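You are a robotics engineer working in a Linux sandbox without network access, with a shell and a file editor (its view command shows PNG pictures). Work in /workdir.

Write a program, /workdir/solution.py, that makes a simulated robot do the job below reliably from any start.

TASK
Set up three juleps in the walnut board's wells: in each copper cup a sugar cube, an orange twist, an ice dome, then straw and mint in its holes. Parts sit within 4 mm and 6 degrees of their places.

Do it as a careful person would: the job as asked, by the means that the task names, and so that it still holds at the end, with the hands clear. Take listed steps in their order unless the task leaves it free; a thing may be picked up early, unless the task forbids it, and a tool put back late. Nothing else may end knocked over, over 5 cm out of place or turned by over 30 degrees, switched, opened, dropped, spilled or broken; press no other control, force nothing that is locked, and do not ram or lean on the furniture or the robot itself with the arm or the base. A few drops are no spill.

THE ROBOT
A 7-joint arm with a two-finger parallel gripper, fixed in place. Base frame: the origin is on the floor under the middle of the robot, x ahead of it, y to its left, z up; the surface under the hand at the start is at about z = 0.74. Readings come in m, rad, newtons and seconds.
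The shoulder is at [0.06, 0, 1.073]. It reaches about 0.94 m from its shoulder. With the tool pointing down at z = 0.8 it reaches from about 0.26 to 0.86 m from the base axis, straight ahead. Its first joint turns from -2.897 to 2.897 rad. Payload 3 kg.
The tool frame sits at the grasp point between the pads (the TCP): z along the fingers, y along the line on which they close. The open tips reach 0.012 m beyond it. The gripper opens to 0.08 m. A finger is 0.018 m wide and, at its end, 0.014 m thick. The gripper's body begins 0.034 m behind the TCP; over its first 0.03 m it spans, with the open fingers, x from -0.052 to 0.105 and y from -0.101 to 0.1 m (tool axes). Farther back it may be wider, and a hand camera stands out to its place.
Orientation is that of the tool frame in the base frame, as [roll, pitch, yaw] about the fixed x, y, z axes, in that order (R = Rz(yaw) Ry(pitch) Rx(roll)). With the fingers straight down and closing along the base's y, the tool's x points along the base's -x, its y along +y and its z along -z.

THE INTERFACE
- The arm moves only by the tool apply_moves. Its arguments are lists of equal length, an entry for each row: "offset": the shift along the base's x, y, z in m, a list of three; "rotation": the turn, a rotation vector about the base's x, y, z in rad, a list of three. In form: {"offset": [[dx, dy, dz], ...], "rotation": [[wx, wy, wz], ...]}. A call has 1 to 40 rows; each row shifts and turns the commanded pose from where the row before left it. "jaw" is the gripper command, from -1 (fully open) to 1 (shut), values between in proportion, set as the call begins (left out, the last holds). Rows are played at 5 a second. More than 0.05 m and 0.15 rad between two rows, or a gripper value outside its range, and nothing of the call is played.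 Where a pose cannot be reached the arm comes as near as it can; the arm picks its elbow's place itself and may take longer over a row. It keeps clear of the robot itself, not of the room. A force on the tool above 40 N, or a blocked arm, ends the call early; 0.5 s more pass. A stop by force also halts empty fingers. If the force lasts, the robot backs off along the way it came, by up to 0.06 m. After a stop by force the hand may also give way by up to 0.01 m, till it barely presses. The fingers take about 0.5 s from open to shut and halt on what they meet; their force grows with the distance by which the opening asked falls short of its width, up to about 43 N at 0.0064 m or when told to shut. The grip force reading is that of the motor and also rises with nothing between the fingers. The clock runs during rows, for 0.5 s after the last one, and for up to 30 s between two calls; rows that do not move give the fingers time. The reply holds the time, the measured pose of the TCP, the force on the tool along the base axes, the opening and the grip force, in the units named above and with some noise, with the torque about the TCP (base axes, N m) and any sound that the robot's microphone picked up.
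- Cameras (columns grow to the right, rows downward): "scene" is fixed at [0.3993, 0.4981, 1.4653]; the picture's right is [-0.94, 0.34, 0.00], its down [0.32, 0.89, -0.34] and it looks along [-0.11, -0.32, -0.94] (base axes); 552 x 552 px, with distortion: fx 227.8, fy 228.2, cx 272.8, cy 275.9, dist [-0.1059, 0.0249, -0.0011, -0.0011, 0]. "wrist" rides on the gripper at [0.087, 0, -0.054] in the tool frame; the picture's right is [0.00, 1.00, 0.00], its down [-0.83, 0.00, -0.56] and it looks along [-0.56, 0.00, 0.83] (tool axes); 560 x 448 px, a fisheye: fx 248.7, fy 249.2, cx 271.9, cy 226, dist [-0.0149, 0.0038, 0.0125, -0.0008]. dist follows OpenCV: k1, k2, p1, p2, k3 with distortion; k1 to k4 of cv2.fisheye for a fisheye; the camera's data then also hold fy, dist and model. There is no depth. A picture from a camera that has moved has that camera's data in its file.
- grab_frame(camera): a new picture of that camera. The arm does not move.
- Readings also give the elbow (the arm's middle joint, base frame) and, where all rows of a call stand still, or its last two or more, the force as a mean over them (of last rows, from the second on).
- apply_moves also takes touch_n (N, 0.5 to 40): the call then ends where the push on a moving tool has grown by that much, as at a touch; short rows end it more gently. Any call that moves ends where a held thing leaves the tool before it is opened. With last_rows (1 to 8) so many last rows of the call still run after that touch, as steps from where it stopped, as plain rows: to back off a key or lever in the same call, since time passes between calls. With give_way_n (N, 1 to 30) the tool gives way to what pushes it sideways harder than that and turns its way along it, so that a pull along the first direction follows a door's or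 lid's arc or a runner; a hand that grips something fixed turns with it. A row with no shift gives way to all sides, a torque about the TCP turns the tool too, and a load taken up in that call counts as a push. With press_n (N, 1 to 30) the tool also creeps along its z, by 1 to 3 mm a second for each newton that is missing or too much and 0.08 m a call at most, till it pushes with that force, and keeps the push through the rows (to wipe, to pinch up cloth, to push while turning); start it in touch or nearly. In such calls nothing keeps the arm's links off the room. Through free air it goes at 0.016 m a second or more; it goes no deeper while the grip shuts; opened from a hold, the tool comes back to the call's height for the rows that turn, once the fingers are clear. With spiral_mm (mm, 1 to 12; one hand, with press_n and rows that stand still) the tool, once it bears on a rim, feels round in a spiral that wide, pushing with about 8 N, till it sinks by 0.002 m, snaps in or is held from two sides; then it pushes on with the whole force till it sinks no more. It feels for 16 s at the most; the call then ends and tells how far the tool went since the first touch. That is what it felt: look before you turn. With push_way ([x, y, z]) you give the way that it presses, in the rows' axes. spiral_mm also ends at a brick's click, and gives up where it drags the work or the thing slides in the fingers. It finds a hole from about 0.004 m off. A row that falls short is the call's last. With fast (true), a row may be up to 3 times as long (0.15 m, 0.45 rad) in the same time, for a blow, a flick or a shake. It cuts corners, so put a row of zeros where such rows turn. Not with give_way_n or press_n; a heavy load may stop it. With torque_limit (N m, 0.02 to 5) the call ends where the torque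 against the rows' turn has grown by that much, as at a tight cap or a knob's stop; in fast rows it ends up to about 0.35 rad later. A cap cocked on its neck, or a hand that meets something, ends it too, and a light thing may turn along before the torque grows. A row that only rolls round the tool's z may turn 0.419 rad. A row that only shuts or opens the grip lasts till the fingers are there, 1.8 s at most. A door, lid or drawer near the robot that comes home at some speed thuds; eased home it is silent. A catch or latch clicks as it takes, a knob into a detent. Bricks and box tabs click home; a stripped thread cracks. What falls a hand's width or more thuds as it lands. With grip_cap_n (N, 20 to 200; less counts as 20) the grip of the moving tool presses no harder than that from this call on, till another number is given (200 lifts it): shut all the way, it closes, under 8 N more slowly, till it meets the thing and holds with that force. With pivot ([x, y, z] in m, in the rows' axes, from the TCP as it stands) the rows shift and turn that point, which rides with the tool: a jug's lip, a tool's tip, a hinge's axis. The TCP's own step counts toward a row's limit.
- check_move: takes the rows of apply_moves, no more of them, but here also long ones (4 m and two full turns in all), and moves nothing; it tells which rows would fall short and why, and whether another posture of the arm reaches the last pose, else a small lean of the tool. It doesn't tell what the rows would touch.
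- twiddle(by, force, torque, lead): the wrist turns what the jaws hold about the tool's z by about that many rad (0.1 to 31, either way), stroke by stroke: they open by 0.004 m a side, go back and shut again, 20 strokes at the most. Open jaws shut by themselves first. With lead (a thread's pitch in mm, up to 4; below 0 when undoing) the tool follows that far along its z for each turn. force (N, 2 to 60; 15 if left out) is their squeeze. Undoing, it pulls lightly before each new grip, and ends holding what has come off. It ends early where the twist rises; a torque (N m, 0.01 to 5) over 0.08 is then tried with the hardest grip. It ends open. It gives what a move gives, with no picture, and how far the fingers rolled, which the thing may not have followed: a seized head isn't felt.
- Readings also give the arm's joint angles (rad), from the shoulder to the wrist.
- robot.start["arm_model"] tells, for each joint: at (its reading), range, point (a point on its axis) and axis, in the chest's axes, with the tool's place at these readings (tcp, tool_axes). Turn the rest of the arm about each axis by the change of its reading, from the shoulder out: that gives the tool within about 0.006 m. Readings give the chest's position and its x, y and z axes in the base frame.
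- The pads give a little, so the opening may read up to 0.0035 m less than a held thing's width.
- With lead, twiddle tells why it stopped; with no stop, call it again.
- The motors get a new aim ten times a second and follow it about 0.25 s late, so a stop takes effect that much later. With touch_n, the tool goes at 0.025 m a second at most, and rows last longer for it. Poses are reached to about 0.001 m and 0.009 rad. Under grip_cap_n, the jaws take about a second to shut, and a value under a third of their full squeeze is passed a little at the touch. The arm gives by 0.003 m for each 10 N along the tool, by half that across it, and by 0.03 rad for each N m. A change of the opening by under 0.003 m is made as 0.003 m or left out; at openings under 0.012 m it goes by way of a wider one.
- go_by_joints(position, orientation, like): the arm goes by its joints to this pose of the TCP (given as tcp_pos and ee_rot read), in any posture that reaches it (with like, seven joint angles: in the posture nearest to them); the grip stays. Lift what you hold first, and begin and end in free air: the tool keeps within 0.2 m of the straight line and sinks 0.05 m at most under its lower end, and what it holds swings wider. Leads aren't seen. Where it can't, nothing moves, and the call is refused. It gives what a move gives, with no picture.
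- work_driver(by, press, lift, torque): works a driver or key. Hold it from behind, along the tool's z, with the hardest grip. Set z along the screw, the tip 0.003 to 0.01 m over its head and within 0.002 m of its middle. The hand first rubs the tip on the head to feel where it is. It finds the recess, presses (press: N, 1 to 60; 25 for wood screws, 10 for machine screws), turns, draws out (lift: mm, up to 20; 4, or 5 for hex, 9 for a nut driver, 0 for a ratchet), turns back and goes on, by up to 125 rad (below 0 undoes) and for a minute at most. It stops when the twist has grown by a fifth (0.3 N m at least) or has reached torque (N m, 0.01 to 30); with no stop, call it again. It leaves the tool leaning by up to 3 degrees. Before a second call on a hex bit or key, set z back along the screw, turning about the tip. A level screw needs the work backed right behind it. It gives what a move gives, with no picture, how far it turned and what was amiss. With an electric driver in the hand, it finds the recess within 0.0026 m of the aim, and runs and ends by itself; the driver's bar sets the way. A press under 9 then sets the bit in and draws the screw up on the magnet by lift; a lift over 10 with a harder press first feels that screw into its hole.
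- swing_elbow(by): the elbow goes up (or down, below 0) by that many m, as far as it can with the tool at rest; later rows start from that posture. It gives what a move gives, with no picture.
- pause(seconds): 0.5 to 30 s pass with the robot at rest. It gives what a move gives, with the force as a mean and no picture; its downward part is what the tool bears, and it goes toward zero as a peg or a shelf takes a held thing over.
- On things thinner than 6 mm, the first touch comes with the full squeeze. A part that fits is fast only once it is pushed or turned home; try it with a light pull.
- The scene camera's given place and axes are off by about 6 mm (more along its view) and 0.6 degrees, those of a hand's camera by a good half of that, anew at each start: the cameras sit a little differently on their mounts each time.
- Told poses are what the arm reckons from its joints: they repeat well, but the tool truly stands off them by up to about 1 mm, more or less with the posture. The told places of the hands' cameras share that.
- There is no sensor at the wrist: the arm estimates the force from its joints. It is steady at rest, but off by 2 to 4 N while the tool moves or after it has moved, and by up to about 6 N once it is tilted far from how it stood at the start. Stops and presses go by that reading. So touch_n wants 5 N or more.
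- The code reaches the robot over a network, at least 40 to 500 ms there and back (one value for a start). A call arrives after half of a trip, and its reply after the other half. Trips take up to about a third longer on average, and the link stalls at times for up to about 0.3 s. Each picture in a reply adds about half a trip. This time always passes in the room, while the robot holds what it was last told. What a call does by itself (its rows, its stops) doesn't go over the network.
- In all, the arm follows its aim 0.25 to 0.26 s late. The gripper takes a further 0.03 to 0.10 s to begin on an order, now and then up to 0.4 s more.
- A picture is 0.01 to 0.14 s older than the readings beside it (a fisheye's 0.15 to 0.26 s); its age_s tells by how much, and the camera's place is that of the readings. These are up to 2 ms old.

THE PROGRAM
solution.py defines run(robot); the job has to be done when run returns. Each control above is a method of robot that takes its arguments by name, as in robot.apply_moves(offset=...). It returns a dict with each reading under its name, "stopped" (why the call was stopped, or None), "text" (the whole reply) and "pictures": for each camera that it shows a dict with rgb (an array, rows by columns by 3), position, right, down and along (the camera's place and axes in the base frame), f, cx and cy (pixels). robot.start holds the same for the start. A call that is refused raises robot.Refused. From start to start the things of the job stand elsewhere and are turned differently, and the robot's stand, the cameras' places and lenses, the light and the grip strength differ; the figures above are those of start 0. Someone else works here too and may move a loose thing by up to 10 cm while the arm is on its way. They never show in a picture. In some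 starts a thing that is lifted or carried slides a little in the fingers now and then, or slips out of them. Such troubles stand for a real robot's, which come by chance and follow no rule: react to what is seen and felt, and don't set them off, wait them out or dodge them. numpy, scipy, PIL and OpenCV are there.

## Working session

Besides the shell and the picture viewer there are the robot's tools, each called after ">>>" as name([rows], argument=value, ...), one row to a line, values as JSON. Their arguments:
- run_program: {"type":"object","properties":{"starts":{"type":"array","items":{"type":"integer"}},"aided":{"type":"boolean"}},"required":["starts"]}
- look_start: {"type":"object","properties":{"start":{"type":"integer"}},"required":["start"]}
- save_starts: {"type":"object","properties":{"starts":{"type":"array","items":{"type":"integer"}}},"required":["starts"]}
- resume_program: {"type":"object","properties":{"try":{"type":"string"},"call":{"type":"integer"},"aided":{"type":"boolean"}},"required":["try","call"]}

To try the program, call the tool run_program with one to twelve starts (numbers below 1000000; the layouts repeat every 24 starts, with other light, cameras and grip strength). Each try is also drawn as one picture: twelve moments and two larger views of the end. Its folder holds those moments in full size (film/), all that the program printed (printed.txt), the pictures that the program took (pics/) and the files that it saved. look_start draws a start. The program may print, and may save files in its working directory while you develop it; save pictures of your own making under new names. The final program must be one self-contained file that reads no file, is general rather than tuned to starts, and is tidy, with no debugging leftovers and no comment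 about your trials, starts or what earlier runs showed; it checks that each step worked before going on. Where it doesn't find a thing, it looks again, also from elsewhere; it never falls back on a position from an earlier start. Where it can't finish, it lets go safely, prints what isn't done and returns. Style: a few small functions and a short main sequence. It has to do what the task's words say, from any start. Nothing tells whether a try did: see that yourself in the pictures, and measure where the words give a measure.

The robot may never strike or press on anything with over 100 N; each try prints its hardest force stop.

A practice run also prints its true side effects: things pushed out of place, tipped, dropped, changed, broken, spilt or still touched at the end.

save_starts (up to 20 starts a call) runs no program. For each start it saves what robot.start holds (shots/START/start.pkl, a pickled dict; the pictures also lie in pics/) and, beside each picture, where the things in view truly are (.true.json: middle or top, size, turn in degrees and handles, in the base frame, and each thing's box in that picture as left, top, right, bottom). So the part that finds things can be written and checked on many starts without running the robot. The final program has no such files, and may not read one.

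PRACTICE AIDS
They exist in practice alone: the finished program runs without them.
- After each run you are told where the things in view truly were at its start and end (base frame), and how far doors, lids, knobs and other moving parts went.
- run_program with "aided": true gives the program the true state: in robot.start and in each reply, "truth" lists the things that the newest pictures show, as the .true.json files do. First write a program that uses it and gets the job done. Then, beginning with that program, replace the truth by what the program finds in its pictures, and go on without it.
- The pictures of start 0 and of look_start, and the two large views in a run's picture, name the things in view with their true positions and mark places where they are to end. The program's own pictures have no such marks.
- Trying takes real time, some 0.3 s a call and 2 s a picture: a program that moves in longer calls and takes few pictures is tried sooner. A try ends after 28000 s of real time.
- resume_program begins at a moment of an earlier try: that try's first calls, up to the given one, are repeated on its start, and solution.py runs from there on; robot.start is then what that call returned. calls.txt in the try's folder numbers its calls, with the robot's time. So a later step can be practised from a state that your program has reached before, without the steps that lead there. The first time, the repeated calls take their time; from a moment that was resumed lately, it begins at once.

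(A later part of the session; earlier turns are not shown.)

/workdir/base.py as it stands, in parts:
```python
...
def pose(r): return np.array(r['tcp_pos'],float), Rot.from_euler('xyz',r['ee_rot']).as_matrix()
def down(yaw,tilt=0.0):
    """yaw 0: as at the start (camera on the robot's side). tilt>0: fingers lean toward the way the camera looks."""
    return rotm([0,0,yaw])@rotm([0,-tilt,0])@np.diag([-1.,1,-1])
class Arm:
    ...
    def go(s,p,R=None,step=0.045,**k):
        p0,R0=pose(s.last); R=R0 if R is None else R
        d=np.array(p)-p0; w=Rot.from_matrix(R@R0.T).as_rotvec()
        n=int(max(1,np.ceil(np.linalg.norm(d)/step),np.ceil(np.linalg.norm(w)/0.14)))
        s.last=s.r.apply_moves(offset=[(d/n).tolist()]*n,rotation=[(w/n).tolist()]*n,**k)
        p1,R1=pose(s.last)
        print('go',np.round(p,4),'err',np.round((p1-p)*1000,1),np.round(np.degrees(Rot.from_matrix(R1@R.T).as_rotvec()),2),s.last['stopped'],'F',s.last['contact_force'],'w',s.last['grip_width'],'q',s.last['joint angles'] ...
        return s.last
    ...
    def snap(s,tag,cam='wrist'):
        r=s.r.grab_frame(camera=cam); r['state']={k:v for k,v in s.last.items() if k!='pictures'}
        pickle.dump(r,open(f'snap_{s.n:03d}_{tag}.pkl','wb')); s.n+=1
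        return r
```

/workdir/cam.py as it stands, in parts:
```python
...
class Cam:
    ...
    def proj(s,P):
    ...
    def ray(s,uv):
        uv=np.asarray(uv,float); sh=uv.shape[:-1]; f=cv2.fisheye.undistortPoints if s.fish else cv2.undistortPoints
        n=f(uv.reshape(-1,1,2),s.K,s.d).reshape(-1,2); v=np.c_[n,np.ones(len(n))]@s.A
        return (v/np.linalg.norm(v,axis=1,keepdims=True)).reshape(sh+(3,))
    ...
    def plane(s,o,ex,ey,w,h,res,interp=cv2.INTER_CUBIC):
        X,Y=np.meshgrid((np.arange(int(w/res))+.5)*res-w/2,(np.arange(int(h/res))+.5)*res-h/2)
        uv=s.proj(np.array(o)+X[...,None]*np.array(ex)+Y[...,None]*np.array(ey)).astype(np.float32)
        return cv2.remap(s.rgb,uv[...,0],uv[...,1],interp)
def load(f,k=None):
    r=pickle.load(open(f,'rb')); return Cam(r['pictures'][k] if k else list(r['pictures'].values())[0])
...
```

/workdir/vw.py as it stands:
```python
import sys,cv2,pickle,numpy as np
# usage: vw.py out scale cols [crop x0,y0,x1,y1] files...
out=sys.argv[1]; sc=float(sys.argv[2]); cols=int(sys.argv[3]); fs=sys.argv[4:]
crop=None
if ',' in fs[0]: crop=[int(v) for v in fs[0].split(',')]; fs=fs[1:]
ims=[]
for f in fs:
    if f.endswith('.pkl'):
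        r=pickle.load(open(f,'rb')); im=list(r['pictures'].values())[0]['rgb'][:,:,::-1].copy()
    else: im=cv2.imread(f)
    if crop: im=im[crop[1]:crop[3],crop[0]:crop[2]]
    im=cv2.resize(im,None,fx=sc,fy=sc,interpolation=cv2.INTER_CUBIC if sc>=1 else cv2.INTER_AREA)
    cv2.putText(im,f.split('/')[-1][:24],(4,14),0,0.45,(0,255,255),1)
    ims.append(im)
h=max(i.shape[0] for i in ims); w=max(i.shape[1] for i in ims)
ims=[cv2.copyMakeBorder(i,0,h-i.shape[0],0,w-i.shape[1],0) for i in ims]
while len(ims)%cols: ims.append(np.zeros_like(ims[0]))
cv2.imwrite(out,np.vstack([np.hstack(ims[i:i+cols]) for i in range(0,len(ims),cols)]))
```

View /workdir/v/a.png

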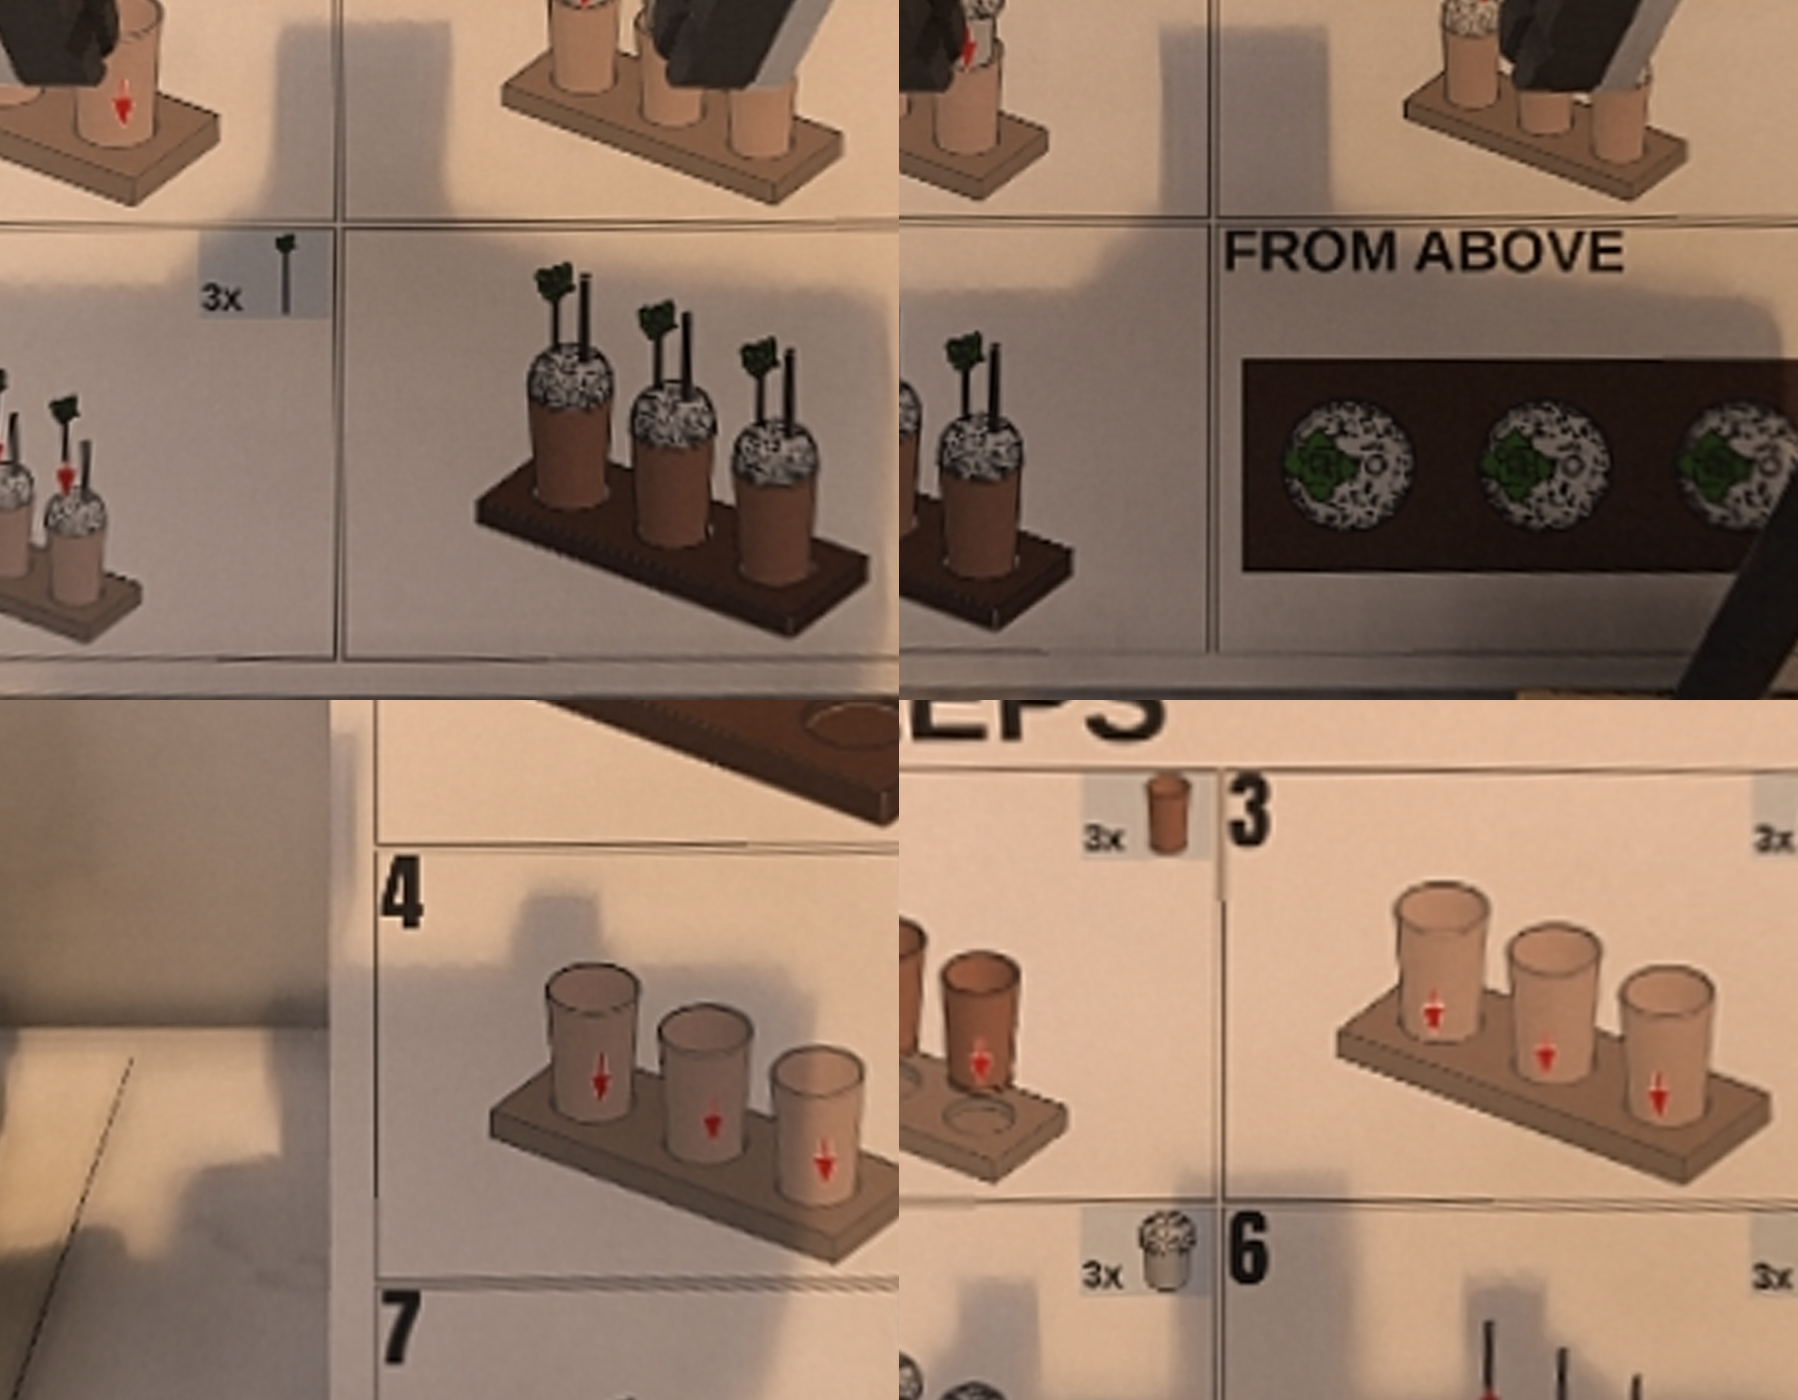

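```bash
cd /workdir; R=runs/006_start22; python3 vw.py v/a.png 1.1 3 $R/snap_005* $R/snap_006* $R/snap_007* $R/snap_009* $R/snap_010* $R/snap_013*
```

```text
(no output)
```

View /workdir/v/a.png

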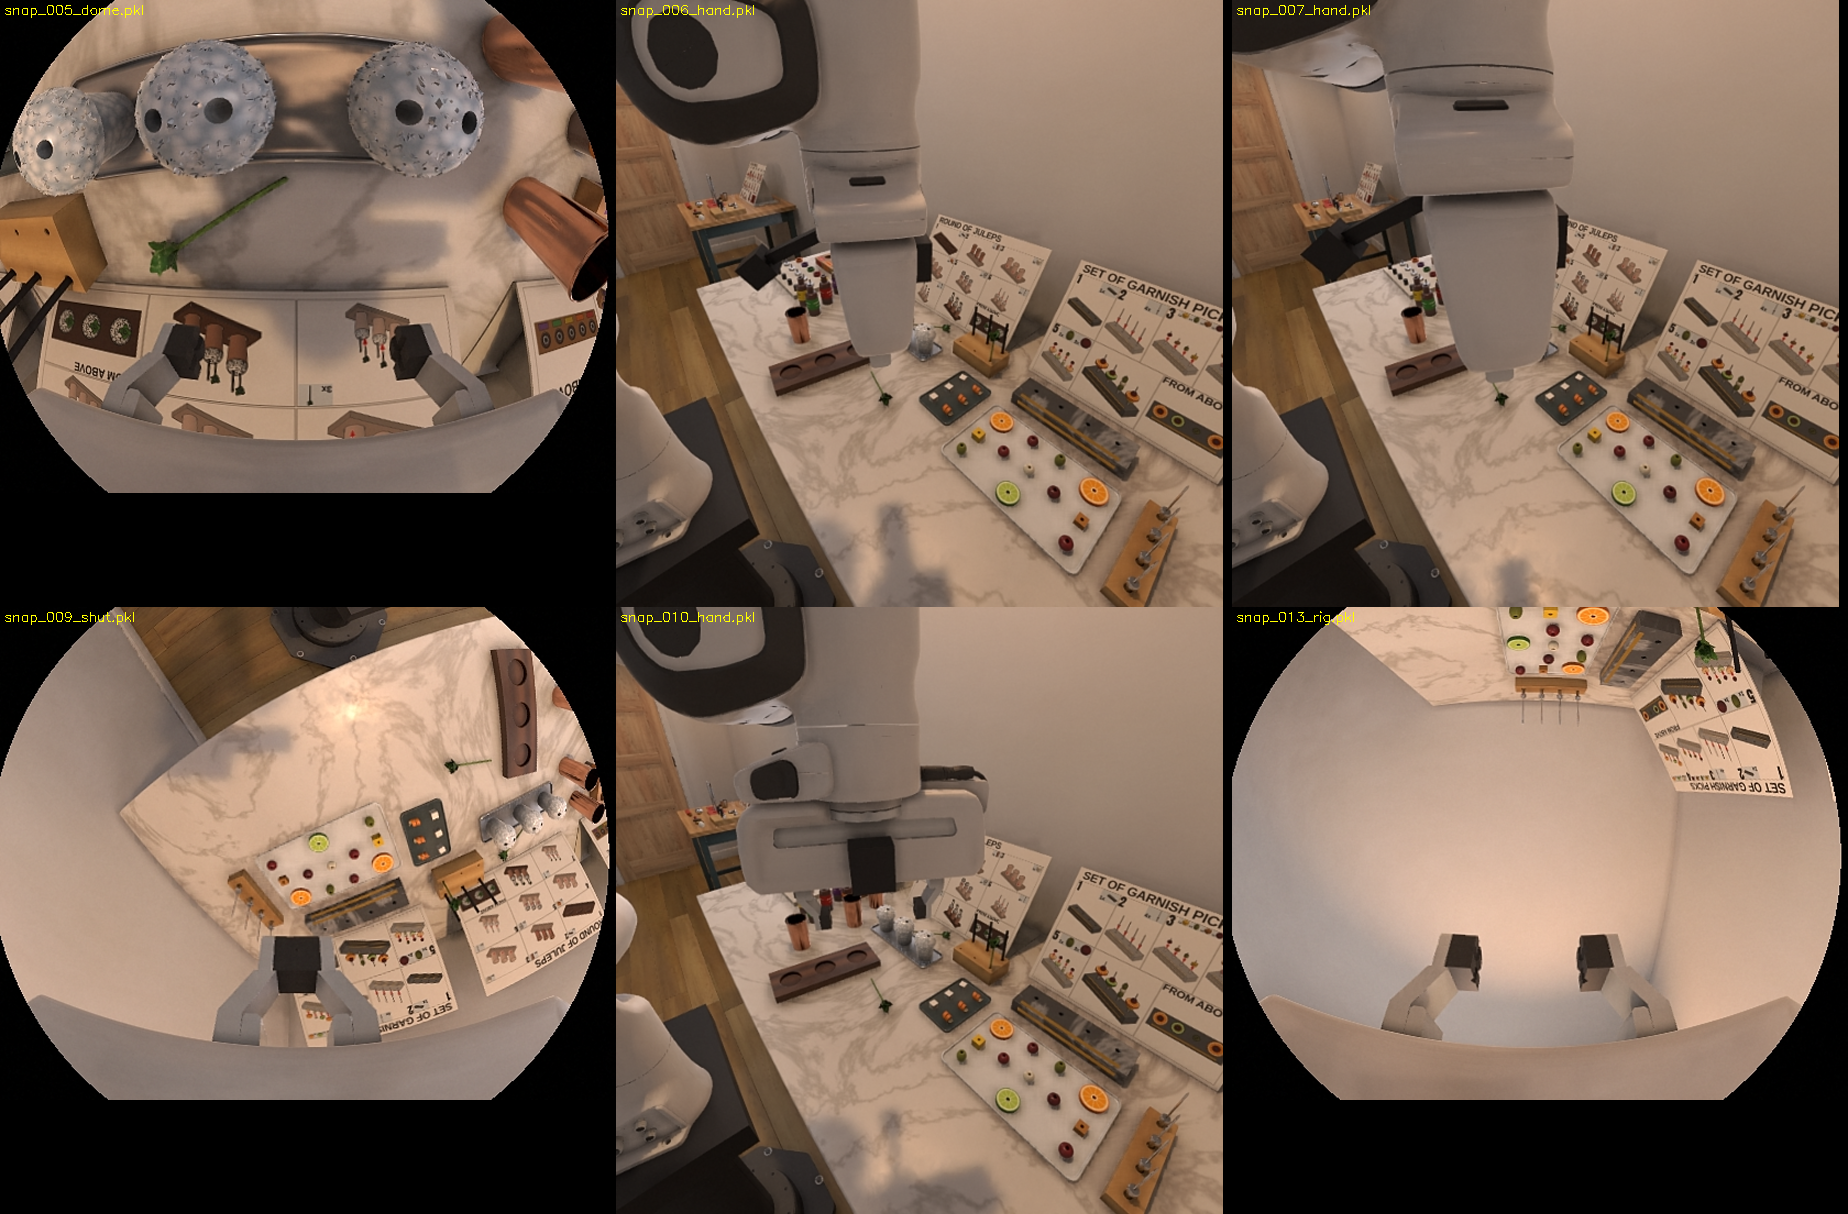

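```bash
cd /workdir; python3 - <<'EOF'
from cam import *
from base import pose
import glob
F=sorted(glob.glob('runs/006_start22/snap*'))
def view(i,ax,off,w=0.3,h=0.36,zc=-0.14,res=0.0005,g=0.02):
    r=pickle.load(open(F[i],'rb')); c=load(F[i]); p,R=pose(r['state'])
    im=c.plane(p+R@(np.array(off)+[0,0,zc]),R[:,ax],R[:,2],w,h,res).copy()
    for v in np.arange(-0.2,0.2,g):
        x=int(round((v+w/2)/res)); cv2.line(im,(x,0),(x,im.shape[0]),(0,255,0) if abs(v)<1e-6 else (0,120,255),1)
    for v in np.arange(-0.4,0.2,g):
        y=int(round((v-zc+h/2)/res)); cv2.line(im,(0,y),(im.shape[1],y),(0,255,0) if abs(v)<1e-6 else (0,120,255),1)
    return im
a=view(6,0,[0,0,0]); b=view(10,1,[-0.03,0,0])
c=view(9,1,[0.009,0,0],w=0.075,h=0.09,zc=-0.015,res=0.000125,g=0.005)
cv2.imwrite('v/a.png',np.hstack([a,b,c])[:,:,::-1])
EOF
```

```text
(no output)
```

View /workdir/v/a.png

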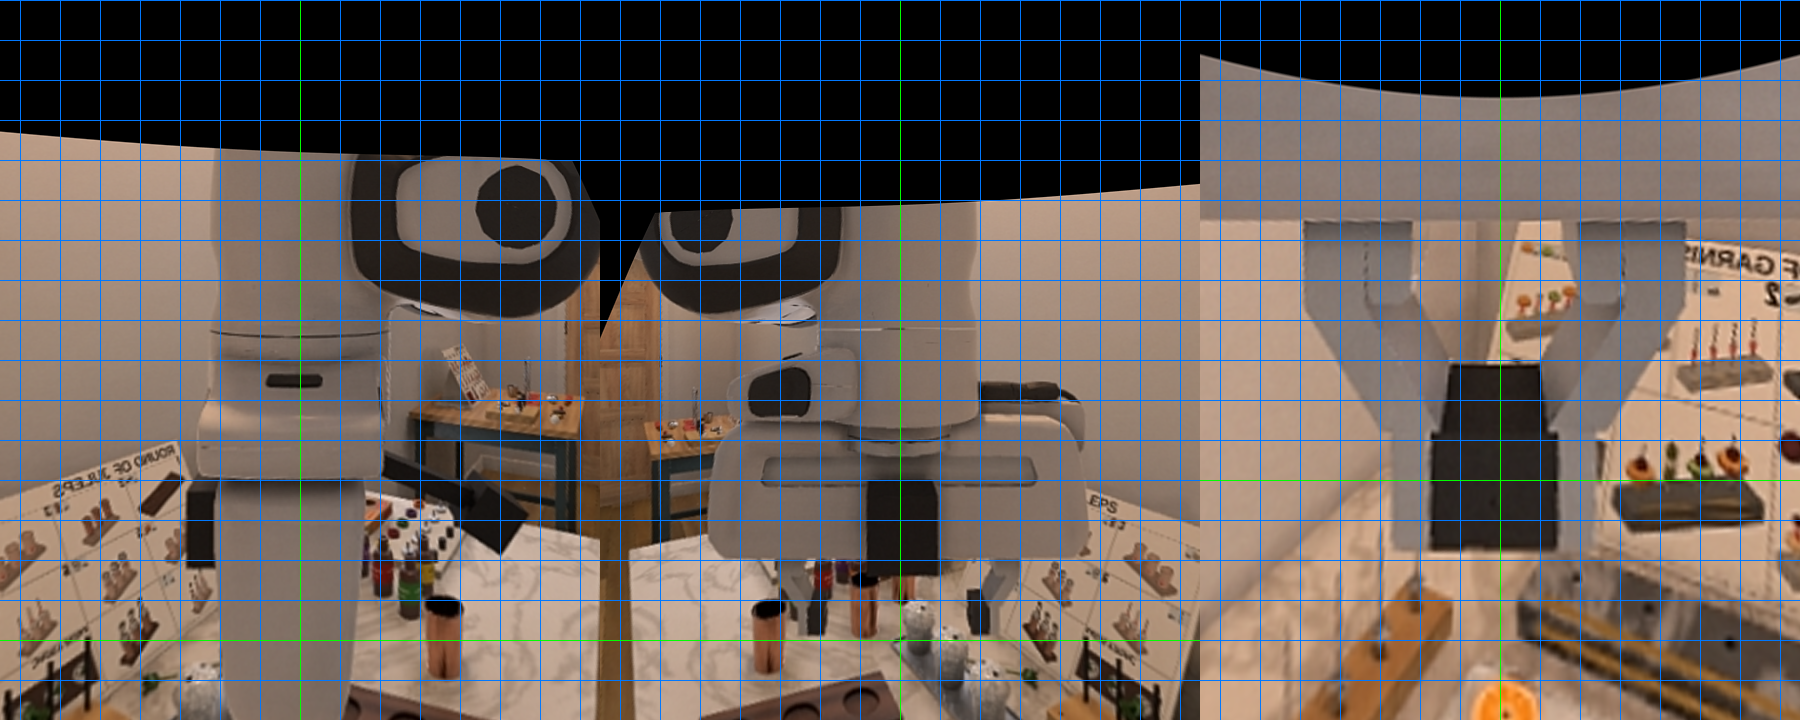

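```bash
cd /workdir; cat base.py > solution.py; cat >> solution.py <<'EOF'
def run(robot):
    a=Arm(robot)
    a.go([0.45,0.35,1.0],down(0.7))
    p=np.array([0.45,0.35,1.0])
    for i in range(3): a.go(p,down(0.7))
    for i in range(6):
        r=robot.apply_moves(offset=[[0.0003,0,0]],rotation=[[0,0,0]]); print(r['tcp_pos'],r['ee_rot'])
    for i in range(3):
        r=robot.apply_moves(offset=[[0.0,0,0]],rotation=[[0,0,0]]); print(r['tcp_pos'],r['ee_rot'])
    a.last=r
    a.go([0.55,0.3,1.1],down(1.57,1.3)); a.snap('rig')
    a.go([0.55,0.3,1.1],down(2.0,1.9)); a.snap('rig')
    a.go([0.55,0.3,1.05],down(1.57,1.0))
    r=a.go([0.45,0.35,1.0],down(0.7))
    print(robot.check_move(offset=[[-0.05,0.3,0.0],[0,0,0.1],[0,0,0.1]],rotation=[[0,0,0]]*3))
    print(robot.check_move(offset=[[-0.05,0.3,0.0],[0.5,0.3,0.1]],rotation=[[0,0,0]]*2))
EOF
```

```text
(no output)
```

>>> run_program(starts=[11])

```text
start 11: the program ran to its end; ended at 20 s after 21 calls; force stops 0; side effects: none; picture: runs/007_start11/film.png
truly, at the start (base frame, m): walnut serving board middle [0.391, 0.549, 0.751], turned -44.0 degrees; copper julep cup middle [0.152, 0.554, 0.787], turned -23.0 degrees; white sugar cube middle [0.503, 0.392, 0.751], turned -44.0 degrees; orange twist middle [0.536, 0.36, 0.751], turned -50.0 degrees; crushed ice dome middle [0.394, 0.709, 0.784], turned -45.0 degrees; black paper straw middle [0.653, 0.576, 0.808], turned -44.0 degrees; mint stalk middle [0.597, 0.617, 0.754], turned 86.0 degrees; copper julep cup middle [0.261, 0.509, 0.787], turned 10.0 degrees; white sugar cube middle [0.536, 0.426, 0.751], turned -37.0 degrees; orange twist middle [0.569, 0.393, 0.751], turned -44.0 degrees; crushed ice dome middle [0.456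, 0.647, 0.784], turned -45.0 degrees; black paper straw middle [0.69, 0.541, 0.808], turned -44.0 degrees; mint stalk middle [0.655, 0.44, 0.753], turned -135.0 degrees; copper julep cup middle [0.22, 0.706, 0.787], turned 44.0 degrees; white sugar cube middle [0.569, 0.459, 0.751], turned -30.0 degrees; orange twist middle [0.602, 0.427, 0.751], turned -38.0 degrees
truly, at the end (base frame, m): walnut serving board middle [0.391, 0.549, 0.751], turned -44.0 degrees; copper julep cup middle [0.152, 0.554, 0.787], turned -23.0 degrees; white sugar cube middle [0.503, 0.392, 0.751], turned -44.0 degrees; orange twist middle [0.536, 0.36, 0.751], turned -50.0 degrees; crushed ice dome middle [0.394, 0.709, 0.784], turned -45.0 degrees; black paper straw middle [0.653, 0.576, 0.808], turned -44.0 degrees; mint stalk middle [0.597, 0.617, 0.754], turned 86.0 degrees; copper julep cup middle [0.261, 0.509, 0.787], turned 10.0 degrees; white sugar cube middle [0.536, 0.426, 0.751], turned -37.0 degrees; orange twist middle [0.569, 0.393, 0.751], turned -44.0 degrees; crushed ice dome middle [0.456, 0.647, 0.784], turned -45.0 degrees; black paper straw middle [0.69, 0.541, 0.808], turned -44.0 degrees; mint stalk middle [0.655, 0.44, 0.753], turned -135.0 degrees; copper julep cup middle [0.22, 0.706, 0.787], turned 44.0 degrees; white sugar cube middle [0.569, 0.459, 0.751], turned -30.0 degrees; orange twist middle [0.602, 0.427, 0.751], turned -38.0 degrees
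go [0.45 0.35 1.  ] err [0.4 0.1 0. ] [-0.09  0.15  0.21] None F [-0.9, 1.6, 0.2] w 0.0799 q [0.777, 0.017, -0.047, 2.241, 0.002, 0.887, 0.026] []
go [0.45 0.35 1.  ] err [-0.1  0.2 -0.3] [-0.14  0.03 -0.02] None F [-0.8, 1.7, 0.0] w 0.0799 q [0.778, 0.017, -0.045, 2.244, 0.0, 0.883, 0.031] []
go [0.45 0.35 1.  ] err [-0.6 -0.8 -0.2] [ 0.39  0.03 -0.02] None F [-0.2, 2.4, -0.8] w 0.0799 q [0.777, 0.01, -0.047, 2.251, 0.007, 0.874, 0.026] []
go [0.45 0.35 1.  ] err [0.3 0.8 0.7] [-0.23 -0.49 -0.02] None F [-0.5, 1.7, -1.0] w 0.0799 q [0.778, 0.016, -0.045, 2.244, -0.009, 0.88, 0.04] []
[0.4503, 0.3506, 1.0005] [-3.135, 0.004, -2.442]
[0.4503, 0.3506, 1.0006] [-3.135, 0.004, -2.442]
[0.4515, 0.3501, 1.0003] [-3.135, 0.004, -2.442]
[0.4514, 0.3502, 1.0003] [-3.135, 0.004, -2.442]
[0.4514, 0.3502, 1.0003] [-3.135, 0.004, -2.442]
[0.4522, 0.3502, 1.0005] [-3.135, 0.004, -2.442]
[0.4518, 0.3504, 1.0007] [-3.135, 0.004, -2.442]
[0.4518, 0.3504, 1.0007] [-3.135, 0.004, -2.442]
[0.4519, 0.3504, 1.0006] [-3.135, 0.004, -2.442]
go [0.55 0.3  1.1 ] err [ 0.6 -0.2  0.2] [0.06 0.07 0.  ] None F [-1.4, 1.3, -4.0] w 0.0799 q [0.721, 0.017, -0.457, 2.246, 1.525, 1.204, -2.215] []
go [0.55 0.3  1.1 ] err [-1.1 -0.6 -0.7] [-0.23 -0.11  0.11] None F [-0.2, 0.0, -4.9] w 0.0799 q [0.541, 0.485, -0.449, 1.967, 1.724, 2.155, -2.346] []
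go [0.55 0.3  1.05] err [0.5 0.3 0. ] [ 0.    0.05 -0.18] None F [-0.2, 2.5, -1.5] w 0.0799 q [0.84, 0.042, -0.497, 2.241, 1.311, 0.979, -2.091] []
go [0.45 0.35 1.  ] err [0.  0.2 0.3] [-0.07 -0.06  0.09] None F [1.4, 0.9, -2.1] w 0.0799 q [0.911, 0.016, -0.18, 2.244, 0.0, 0.883, 0.03] []
{'stopped': None, 'text': 'would fall short: row 3 (row 3: the arm is stretched; short by 0.014 m and 0.0 rad; no clear posture reaches the last pose from here; it does with the tool turned by [0.524, -0.035, 0.0] rad about the base axes)', 'would fall short': 'row 3 (row 3: the arm is stretched; short by 0.014 m and 0.0 rad; no clear posture reaches the last pose from here; it does with the tool turned by [0.524, -0.035, 0.0] rad about the base axes)', 'pictures': {}}
{'stopped': None, 'text': 'would fall short: row 2 (row 2: the arm is stretched; short by 0.523 m and 0.0 rad; no clear posture reaches the last pose from here)', 'would fall short': 'row 2 (row 2: the arm is stretched; short by 0.523 m and 0.0 rad; no clear posture reaches the last pose from here)', 'pictures': {}}
```

```bash
cd /workdir; R=$(ls -d runs/*start11 | tail -1); cat $R/printed.txt; python3 vw.py v/a.png 1.3 2 $R/snap_*
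```

```text
go [0.45 0.35 1.  ] err [0.4 0.1 0. ] [-0.09  0.15  0.21] None F [-0.9, 1.6, 0.2] w 0.0799 q [0.777, 0.017, -0.047, 2.241, 0.002, 0.887, 0.026] []
go [0.45 0.35 1.  ] err [-0.1  0.2 -0.3] [-0.14  0.03 -0.02] None F [-0.8, 1.7, 0.0] w 0.0799 q [0.778, 0.017, -0.045, 2.244, 0.0, 0.883, 0.031] []
go [0.45 0.35 1.  ] err [-0.6 -0.8 -0.2] [ 0.39  0.03 -0.02] None F [-0.2, 2.4, -0.8] w 0.0799 q [0.777, 0.01, -0.047, 2.251, 0.007, 0.874, 0.026] []
go [0.45 0.35 1.  ] err [0.3 0.8 0.7] [-0.23 -0.49 -0.02] None F [-0.5, 1.7, -1.0] w 0.0799 q [0.778, 0.016, -0.045, 2.244, -0.009, 0.88, 0.04] []
[0.4503, 0.3506, 1.0005] [-3.135, 0.004, -2.442]
[0.4503, 0.3506, 1.0006] [-3.135, 0.004, -2.442]
[0.4515, 0.3501, 1.0003] [-3.135, 0.004, -2.442]
[0.4514, 0.3502, 1.0003] [-3.135, 0.004, -2.442]
[0.4514, 0.3502, 1.0003] [-3.135, 0.004, -2.442]
[0.4522, 0.3502, 1.0005] [-3.135, 0.004, -2.442]
[0.4518, 0.3504, 1.0007] [-3.135, 0.004, -2.442]
[0.4518, 0.3504, 1.0007] [-3.135, 0.004, -2.442]
[0.4519, 0.3504, 1.0006] [-3.135, 0.004, -2.442]
go [0.55 0.3  1.1 ] err [ 0.6 -0.2  0.2] [0.06 0.07 0.  ] None F [-1.4, 1.3, -4.0] w 0.0799 q [0.721, 0.017, -0.457, 2.246, 1.525, 1.204, -2.215] []
go [0.55 0.3  1.1 ] err [-1.1 -0.6 -0.7] [-0.23 -0.11  0.11] None F [-0.2, 0.0, -4.9] w 0.0799 q [0.541, 0.485, -0.449, 1.967, 1.724, 2.155, -2.346] []
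go [0.55 0.3  1.05] err [0.5 0.3 0. ] [ 0.    0.05 -0.18] None F [-0.2, 2.5, -1.5] w 0.0799 q [0.84, 0.042, -0.497, 2.241, 1.311, 0.979, -2.091] []
go [0.45 0.35 1.  ] err [0.  0.2 0.3] [-0.07 -0.06  0.09] None F [1.4, 0.9, -2.1] w 0.0799 q [0.911, 0.016, -0.18, 2.244, 0.0, 0.883, 0.03] []
{'stopped': None, 'text': 'would fall short: row 3 (row 3: the arm is stretched; short by 0.014 m and 0.0 rad; no clear posture reaches the last pose from here; it does with the tool turned by [0.524, -0.035, 0.0] rad about the base axes)', 'would fall short': 'row 3 (row 3: the arm is stretched; short by 0.014 m and 0.0 rad; no clear posture reaches the last pose from here; it does with the tool turned by [0.524, -0.035, 0.0] rad about the base axes)', 'pictures': {}}
{'stopped': None, 'text': 'would fall short: row 2 (row 2: the arm is stretched; short by 0.523 m and 0.0 rad; no clear posture reaches the last pose from here)', 'would fall short': 'row 2 (row 2: the arm is stretched; short by 0.523 m and 0.0 rad; no clear posture reaches the last pose from here)', 'pictures': {}}
```

View /workdir/v/a.png

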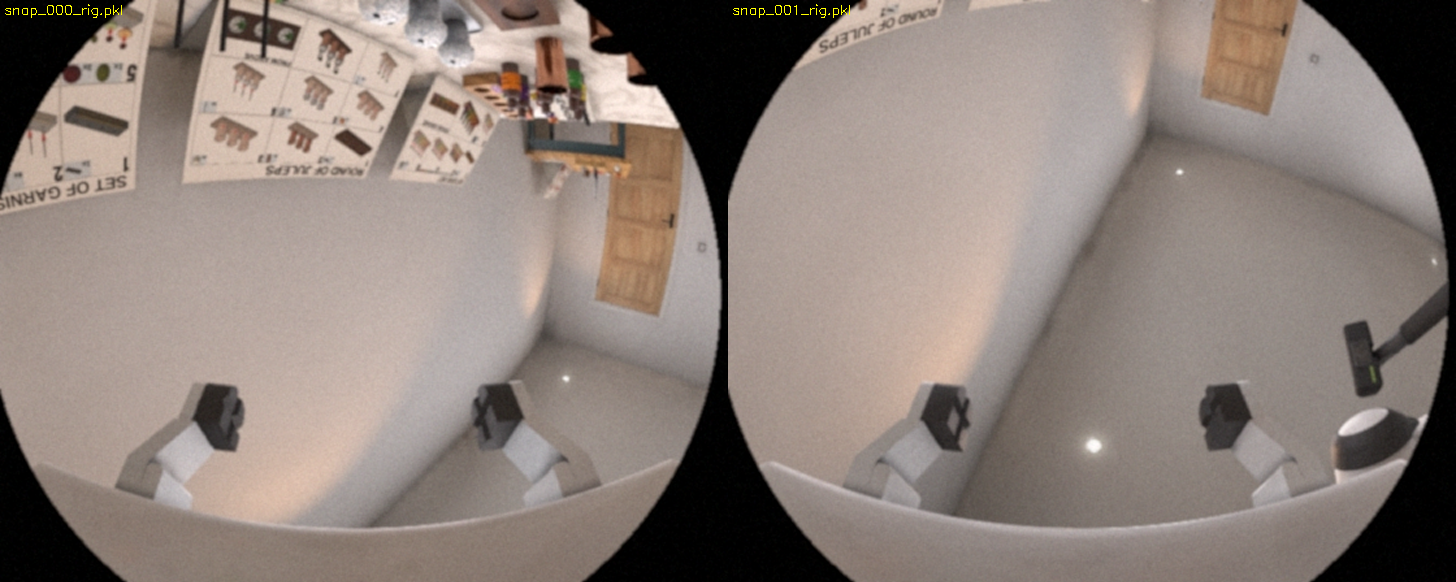

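```bash
cd /workdir; python3 - <<'EOF'
from cam import *
import glob
C=[load(f) for f in sorted(glob.glob('runs/007_start11/snap*'))]
for c in C: print(c.c,c.proj([0.3994,0.6473,1.3057])*1.3)
v=C[1].ray(np.array([1362-728,358])/1.3); print(v,[C[1].c+v*t for t in (0.3,0.5,0.7,0.9)])
EOF
```

```text
[0.5505 0.2252 1.0316] [448.88481761 371.92202582]
[0.5586 0.2791 1.0007] [347.01890526 205.21566579]
[-0.78991245 -0.10120905  0.60480993] [array([0.32162627, 0.24873729, 1.18214298]), array([0.16364378, 0.22849548, 1.30310497]), array([0.00566129, 0.20825367, 1.42406695]), array([-0.1523212 ,  0.18801186,  1.54502894])]
```

```bash
cd /workdir; mkdir -p src; cat > src/a_geom.py <<'EOF'
import cv2
import numpy as np
from scipy import ndimage
from scipy.optimize import least_squares
from scipy.spatial import cKDTree
from scipy.spatial.transform import Rotation

UP = np.array([0.0, 0.0, 1.0])
TOOL_DOWN = np.diag([-1.0, 1.0, -1.0])
LENS = np.array([0.087, 0.0, -0.054])      # the hand camera's nominal place in the tool frame


# ------------------------------------------------------------------ geometry

def unit(v):
    v = np.asarray(v, float)
    return v / (np.linalg.norm(v, axis=-1, keepdims=True) + 1e-12)


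def turn(vector):
    return cv2.Rodrigues(np.asarray(vector, float))[0]


def turn_vector(matrix):
    return Rotation.from_matrix(matrix).as_rotvec()


def wrap(angle, period=2 * np.pi):
    return (angle + period / 2) % period - period / 2


def heading(angle):
    return np.array([np.cos(angle), np.sin(angle), 0.0])


def bearing(v):
    return np.arctan2(v[1], v[0])


def at_height(p, z):
    return np.array([p[0], p[1], z])


def apart(a, b):
    """Distance between two places, seen from above."""
    return np.hypot(a[0] - b[0], a[1] - b[1])


def facing(yaw, tilt=0.0):
    """Tool axes with the fingers down, the camera looking along yaw, and the fingers tilted that way."""
    return turn(yaw * UP) @ turn([0.0, -tilt, 0.0]) @ TOOL_DOWN


def swing(a, b):
    """The shortest rotation vector that turns direction a into direction b."""
    axis = np.cross(a, b)
    return unit(axis) * np.arctan2(np.linalg.norm(axis), np.dot(a, b))
EOF
cat > src/b_arm.py <<'EOF'


# ------------------------------------------------------------------ the arm

class Kinematics:
    """The arm's joints, to tell beforehand which poses it can reach."""

    def __init__(self, start):
        model = start["arm_model"]
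        chest = np.array(start["chest position"])
        self.zero = np.array(model["at"])
        self.limits = np.array(model["range"])
        self.points = np.array(model["point"]) + chest
        self.axes = unit(model["axis"])
        self.tcp = np.array(model["tcp"]) + chest
        self.tool = Rotation.from_euler("xyz", start["ee_rot"]).as_matrix()
        self.shoulder = self.points[0]

    def forward(self, q):
        R, t, points, axes = np.eye(3), np.zeros(3), [], []
        for point, axis, angle in zip(self.points, self.axes, q - self.zero):
            points.append(R @ point + t)
            axes.append(R @ axis)
            R = R @ turn(axis * angle)
            t = points[-1] - R @ point
        return R @ self.tcp + t, R @ self.tool, np.array(points), np.array(axes)

    def azimuth(self, p):
        return bearing(p - self.shoulder)

    def split(self, p, R):
        """A tool orientation as its lean from straight down and a yaw within the last joint's range."""
        lean = swing(-UP, R[:, 2])
        yaw = bearing(-(turn(-lean) @ R)[:, 0])
        middle = self.azimuth(p) - self.limits[6].mean()
        return lean, middle + wrap(yaw - middle)

    def solve(self, p, R, margin=0.1):
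        """Elbow-up joint angles for a pose, or None where it lies out of easy reach."""
        low, high = self.limits[:, 0] + margin, self.limits[:, 1] - margin
        low[3] = 0.62
        low[2], high[2] = -0.8, 0.8
        azimuth = self.azimuth(p)
        q = np.array([azimuth, 0.4, 0.0, 1.9, 0.0, 0.8, azimuth - self.split(p, R)[1]])
        for _ in range(60):
            q = np.clip(q, low, high)
            here, axes_now, points, axes = self.forward(q)
            error = np.r_[p - here, 0.3 * turn_vector(R @ axes_now.T)]
            if np.linalg.norm(error) < 5e-4:
                return q
            J = np.vstack([np.cross(axes, here - points).T, 0.3 * axes.T])
            step = J.T @ np.linalg.solve(J @ J.T + 2e-4 * np.eye(6), error)
            J[:, ((q <= low) & (step < 0)) | ((q >= high) & (step > 0))] = 0.0
            step = J.T @ np.linalg.solve(J @ J.T + 2e-4 * np.eye(6), error)
            q = q + step * min(1.0, 0.4 / (np.abs(step).max() + 1e-9))
        return None


class Arm:
    """Moves the tool to absolute poses and keeps the newest readings."""

    def __init__(self, robot):
        self.robot = robot
        self.joints = Kinematics(robot.start)
        self.read(robot.start)
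        self.aim = self.p, self.R

    def read(self, reply):
        self.p = np.array(reply["tcp_pos"])
        self.R = Rotation.from_euler("xyz", reply["ee_rot"]).as_matrix()
        self.force = np.array(reply["contact_force"])
        self.width = reply["grip_width"]
        self.stopped = reply["stopped"]
        self.reply = reply

    def steps(self, start, end, stride):
        """Poses from start to end, near enough to each other to be rows."""
        (p0, R0), (p1, R1) = start, end
        (lean0, yaw0), (lean1, yaw1) = self.joints.split(p0, R0), self.joints.split(p1, R1)
        angle = np.linalg.norm(lean1 - lean0) + abs(yaw1 - yaw0)
        count = int(np.ceil(max(np.linalg.norm(p1 - p0) / stride, angle / 0.14, 1)))
        return [(p0 + (p1 - p0) * s, turn(lean0 + (lean1 - lean0) * s) @ facing(yaw0 + (yaw1 - yaw0) * s))
                for s in np.arange(1, count + 1) / count]

    def move(self, *poses, stride=0.04, **options):
        """Goes through the poses; tells whether the last one was reached."""
        path = [self.aim]
        for pose in poses:
            path += self.steps(path[-1], pose, stride)
        for first in range(0, len(path) - 1, 40):
            part = path[first:first + 41]
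            self.read(self.robot.apply_moves(
                offset=[(b[0] - a[0]).tolist() for a, b in zip(part, part[1:])],
                rotation=[turn_vector(b[1] @ a[1].T).tolist() for a, b in zip(part, part[1:])], **options))
            self.aim = part[-1]
            if self.stopped or np.linalg.norm(self.p - self.aim[0]) > 0.008:
                self.aim = self.p, self.R
                return False
        return True
EOF
cat src/a_geom.py src/b_arm.py > solution.py; cat >> solution.py <<'EOF'
import pickle
def run(robot):
    a=Arm(robot); K=a.joints; out=[]
    def snap():
        r=robot.grab_frame(camera='wrist'); out.append(dict(pic=r['pictures']['wrist'],p=a.p,R=a.R,width=a.width))
    def look(c,yaw,tilt):
        for pull in np.arange(0,0.3,0.02):
            R=facing(yaw,tilt); p=c-pull*heading(K.azimuth(c))-R@LENS
            if K.solve(p,R) is not None: break
        ok=a.move((p,R)); print(np.round(p,3),pull,ok,np.round((a.p-p)*1e3,1),np.round(np.degrees(turn_vector(a.R@R.T)),2),a.reply['joint angles'],np.round(K.solve(p,R),2))
        a.move((p,R)); snap()
    T=robot.start['truth']
    look(np.array([0.36,0.27,1.27]),0.7,-0.2)
    D=[t for t in T if 'dome' in t['name']]
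    n=np.radians(D[0]['yaw']+90); v=heading(n); u=heading(n+np.pi/2)
    o=min([np.array(t['centre']) for t in D],key=lambda c:c@u); o[2]=0
    for uu,vv,z,yaw,tilt in [(0.2,-0.28,1.08,0,0),(-0.04,-0.3,1.08,0,0),(-0.28,-0.26,1.08,0,0),(-0.36,-0.06,1.08,0.3,0),(-0.18,-0.06,1.08,0,0),(0.0,-0.06,1.08,0,0),(0.2,-0.08,1.08,-0.3,0),
                             (0.14,0.04,1.06,-1.3,0),(-0.1,0.06,1.06,1.5,0),(-0.2,0.04,1.08,2.6,0.0),(0.0,-0.04,1.1,3.0,0.25)]:
        look(o+uu*u+vv*v+z*UP,n+yaw,tilt)
    pickle.dump(dict(views=out,truth=T,start={k:v for k,v in robot.start.items()}),open('survey.pkl','wb'))
EOF
```

```text
(no output)
```

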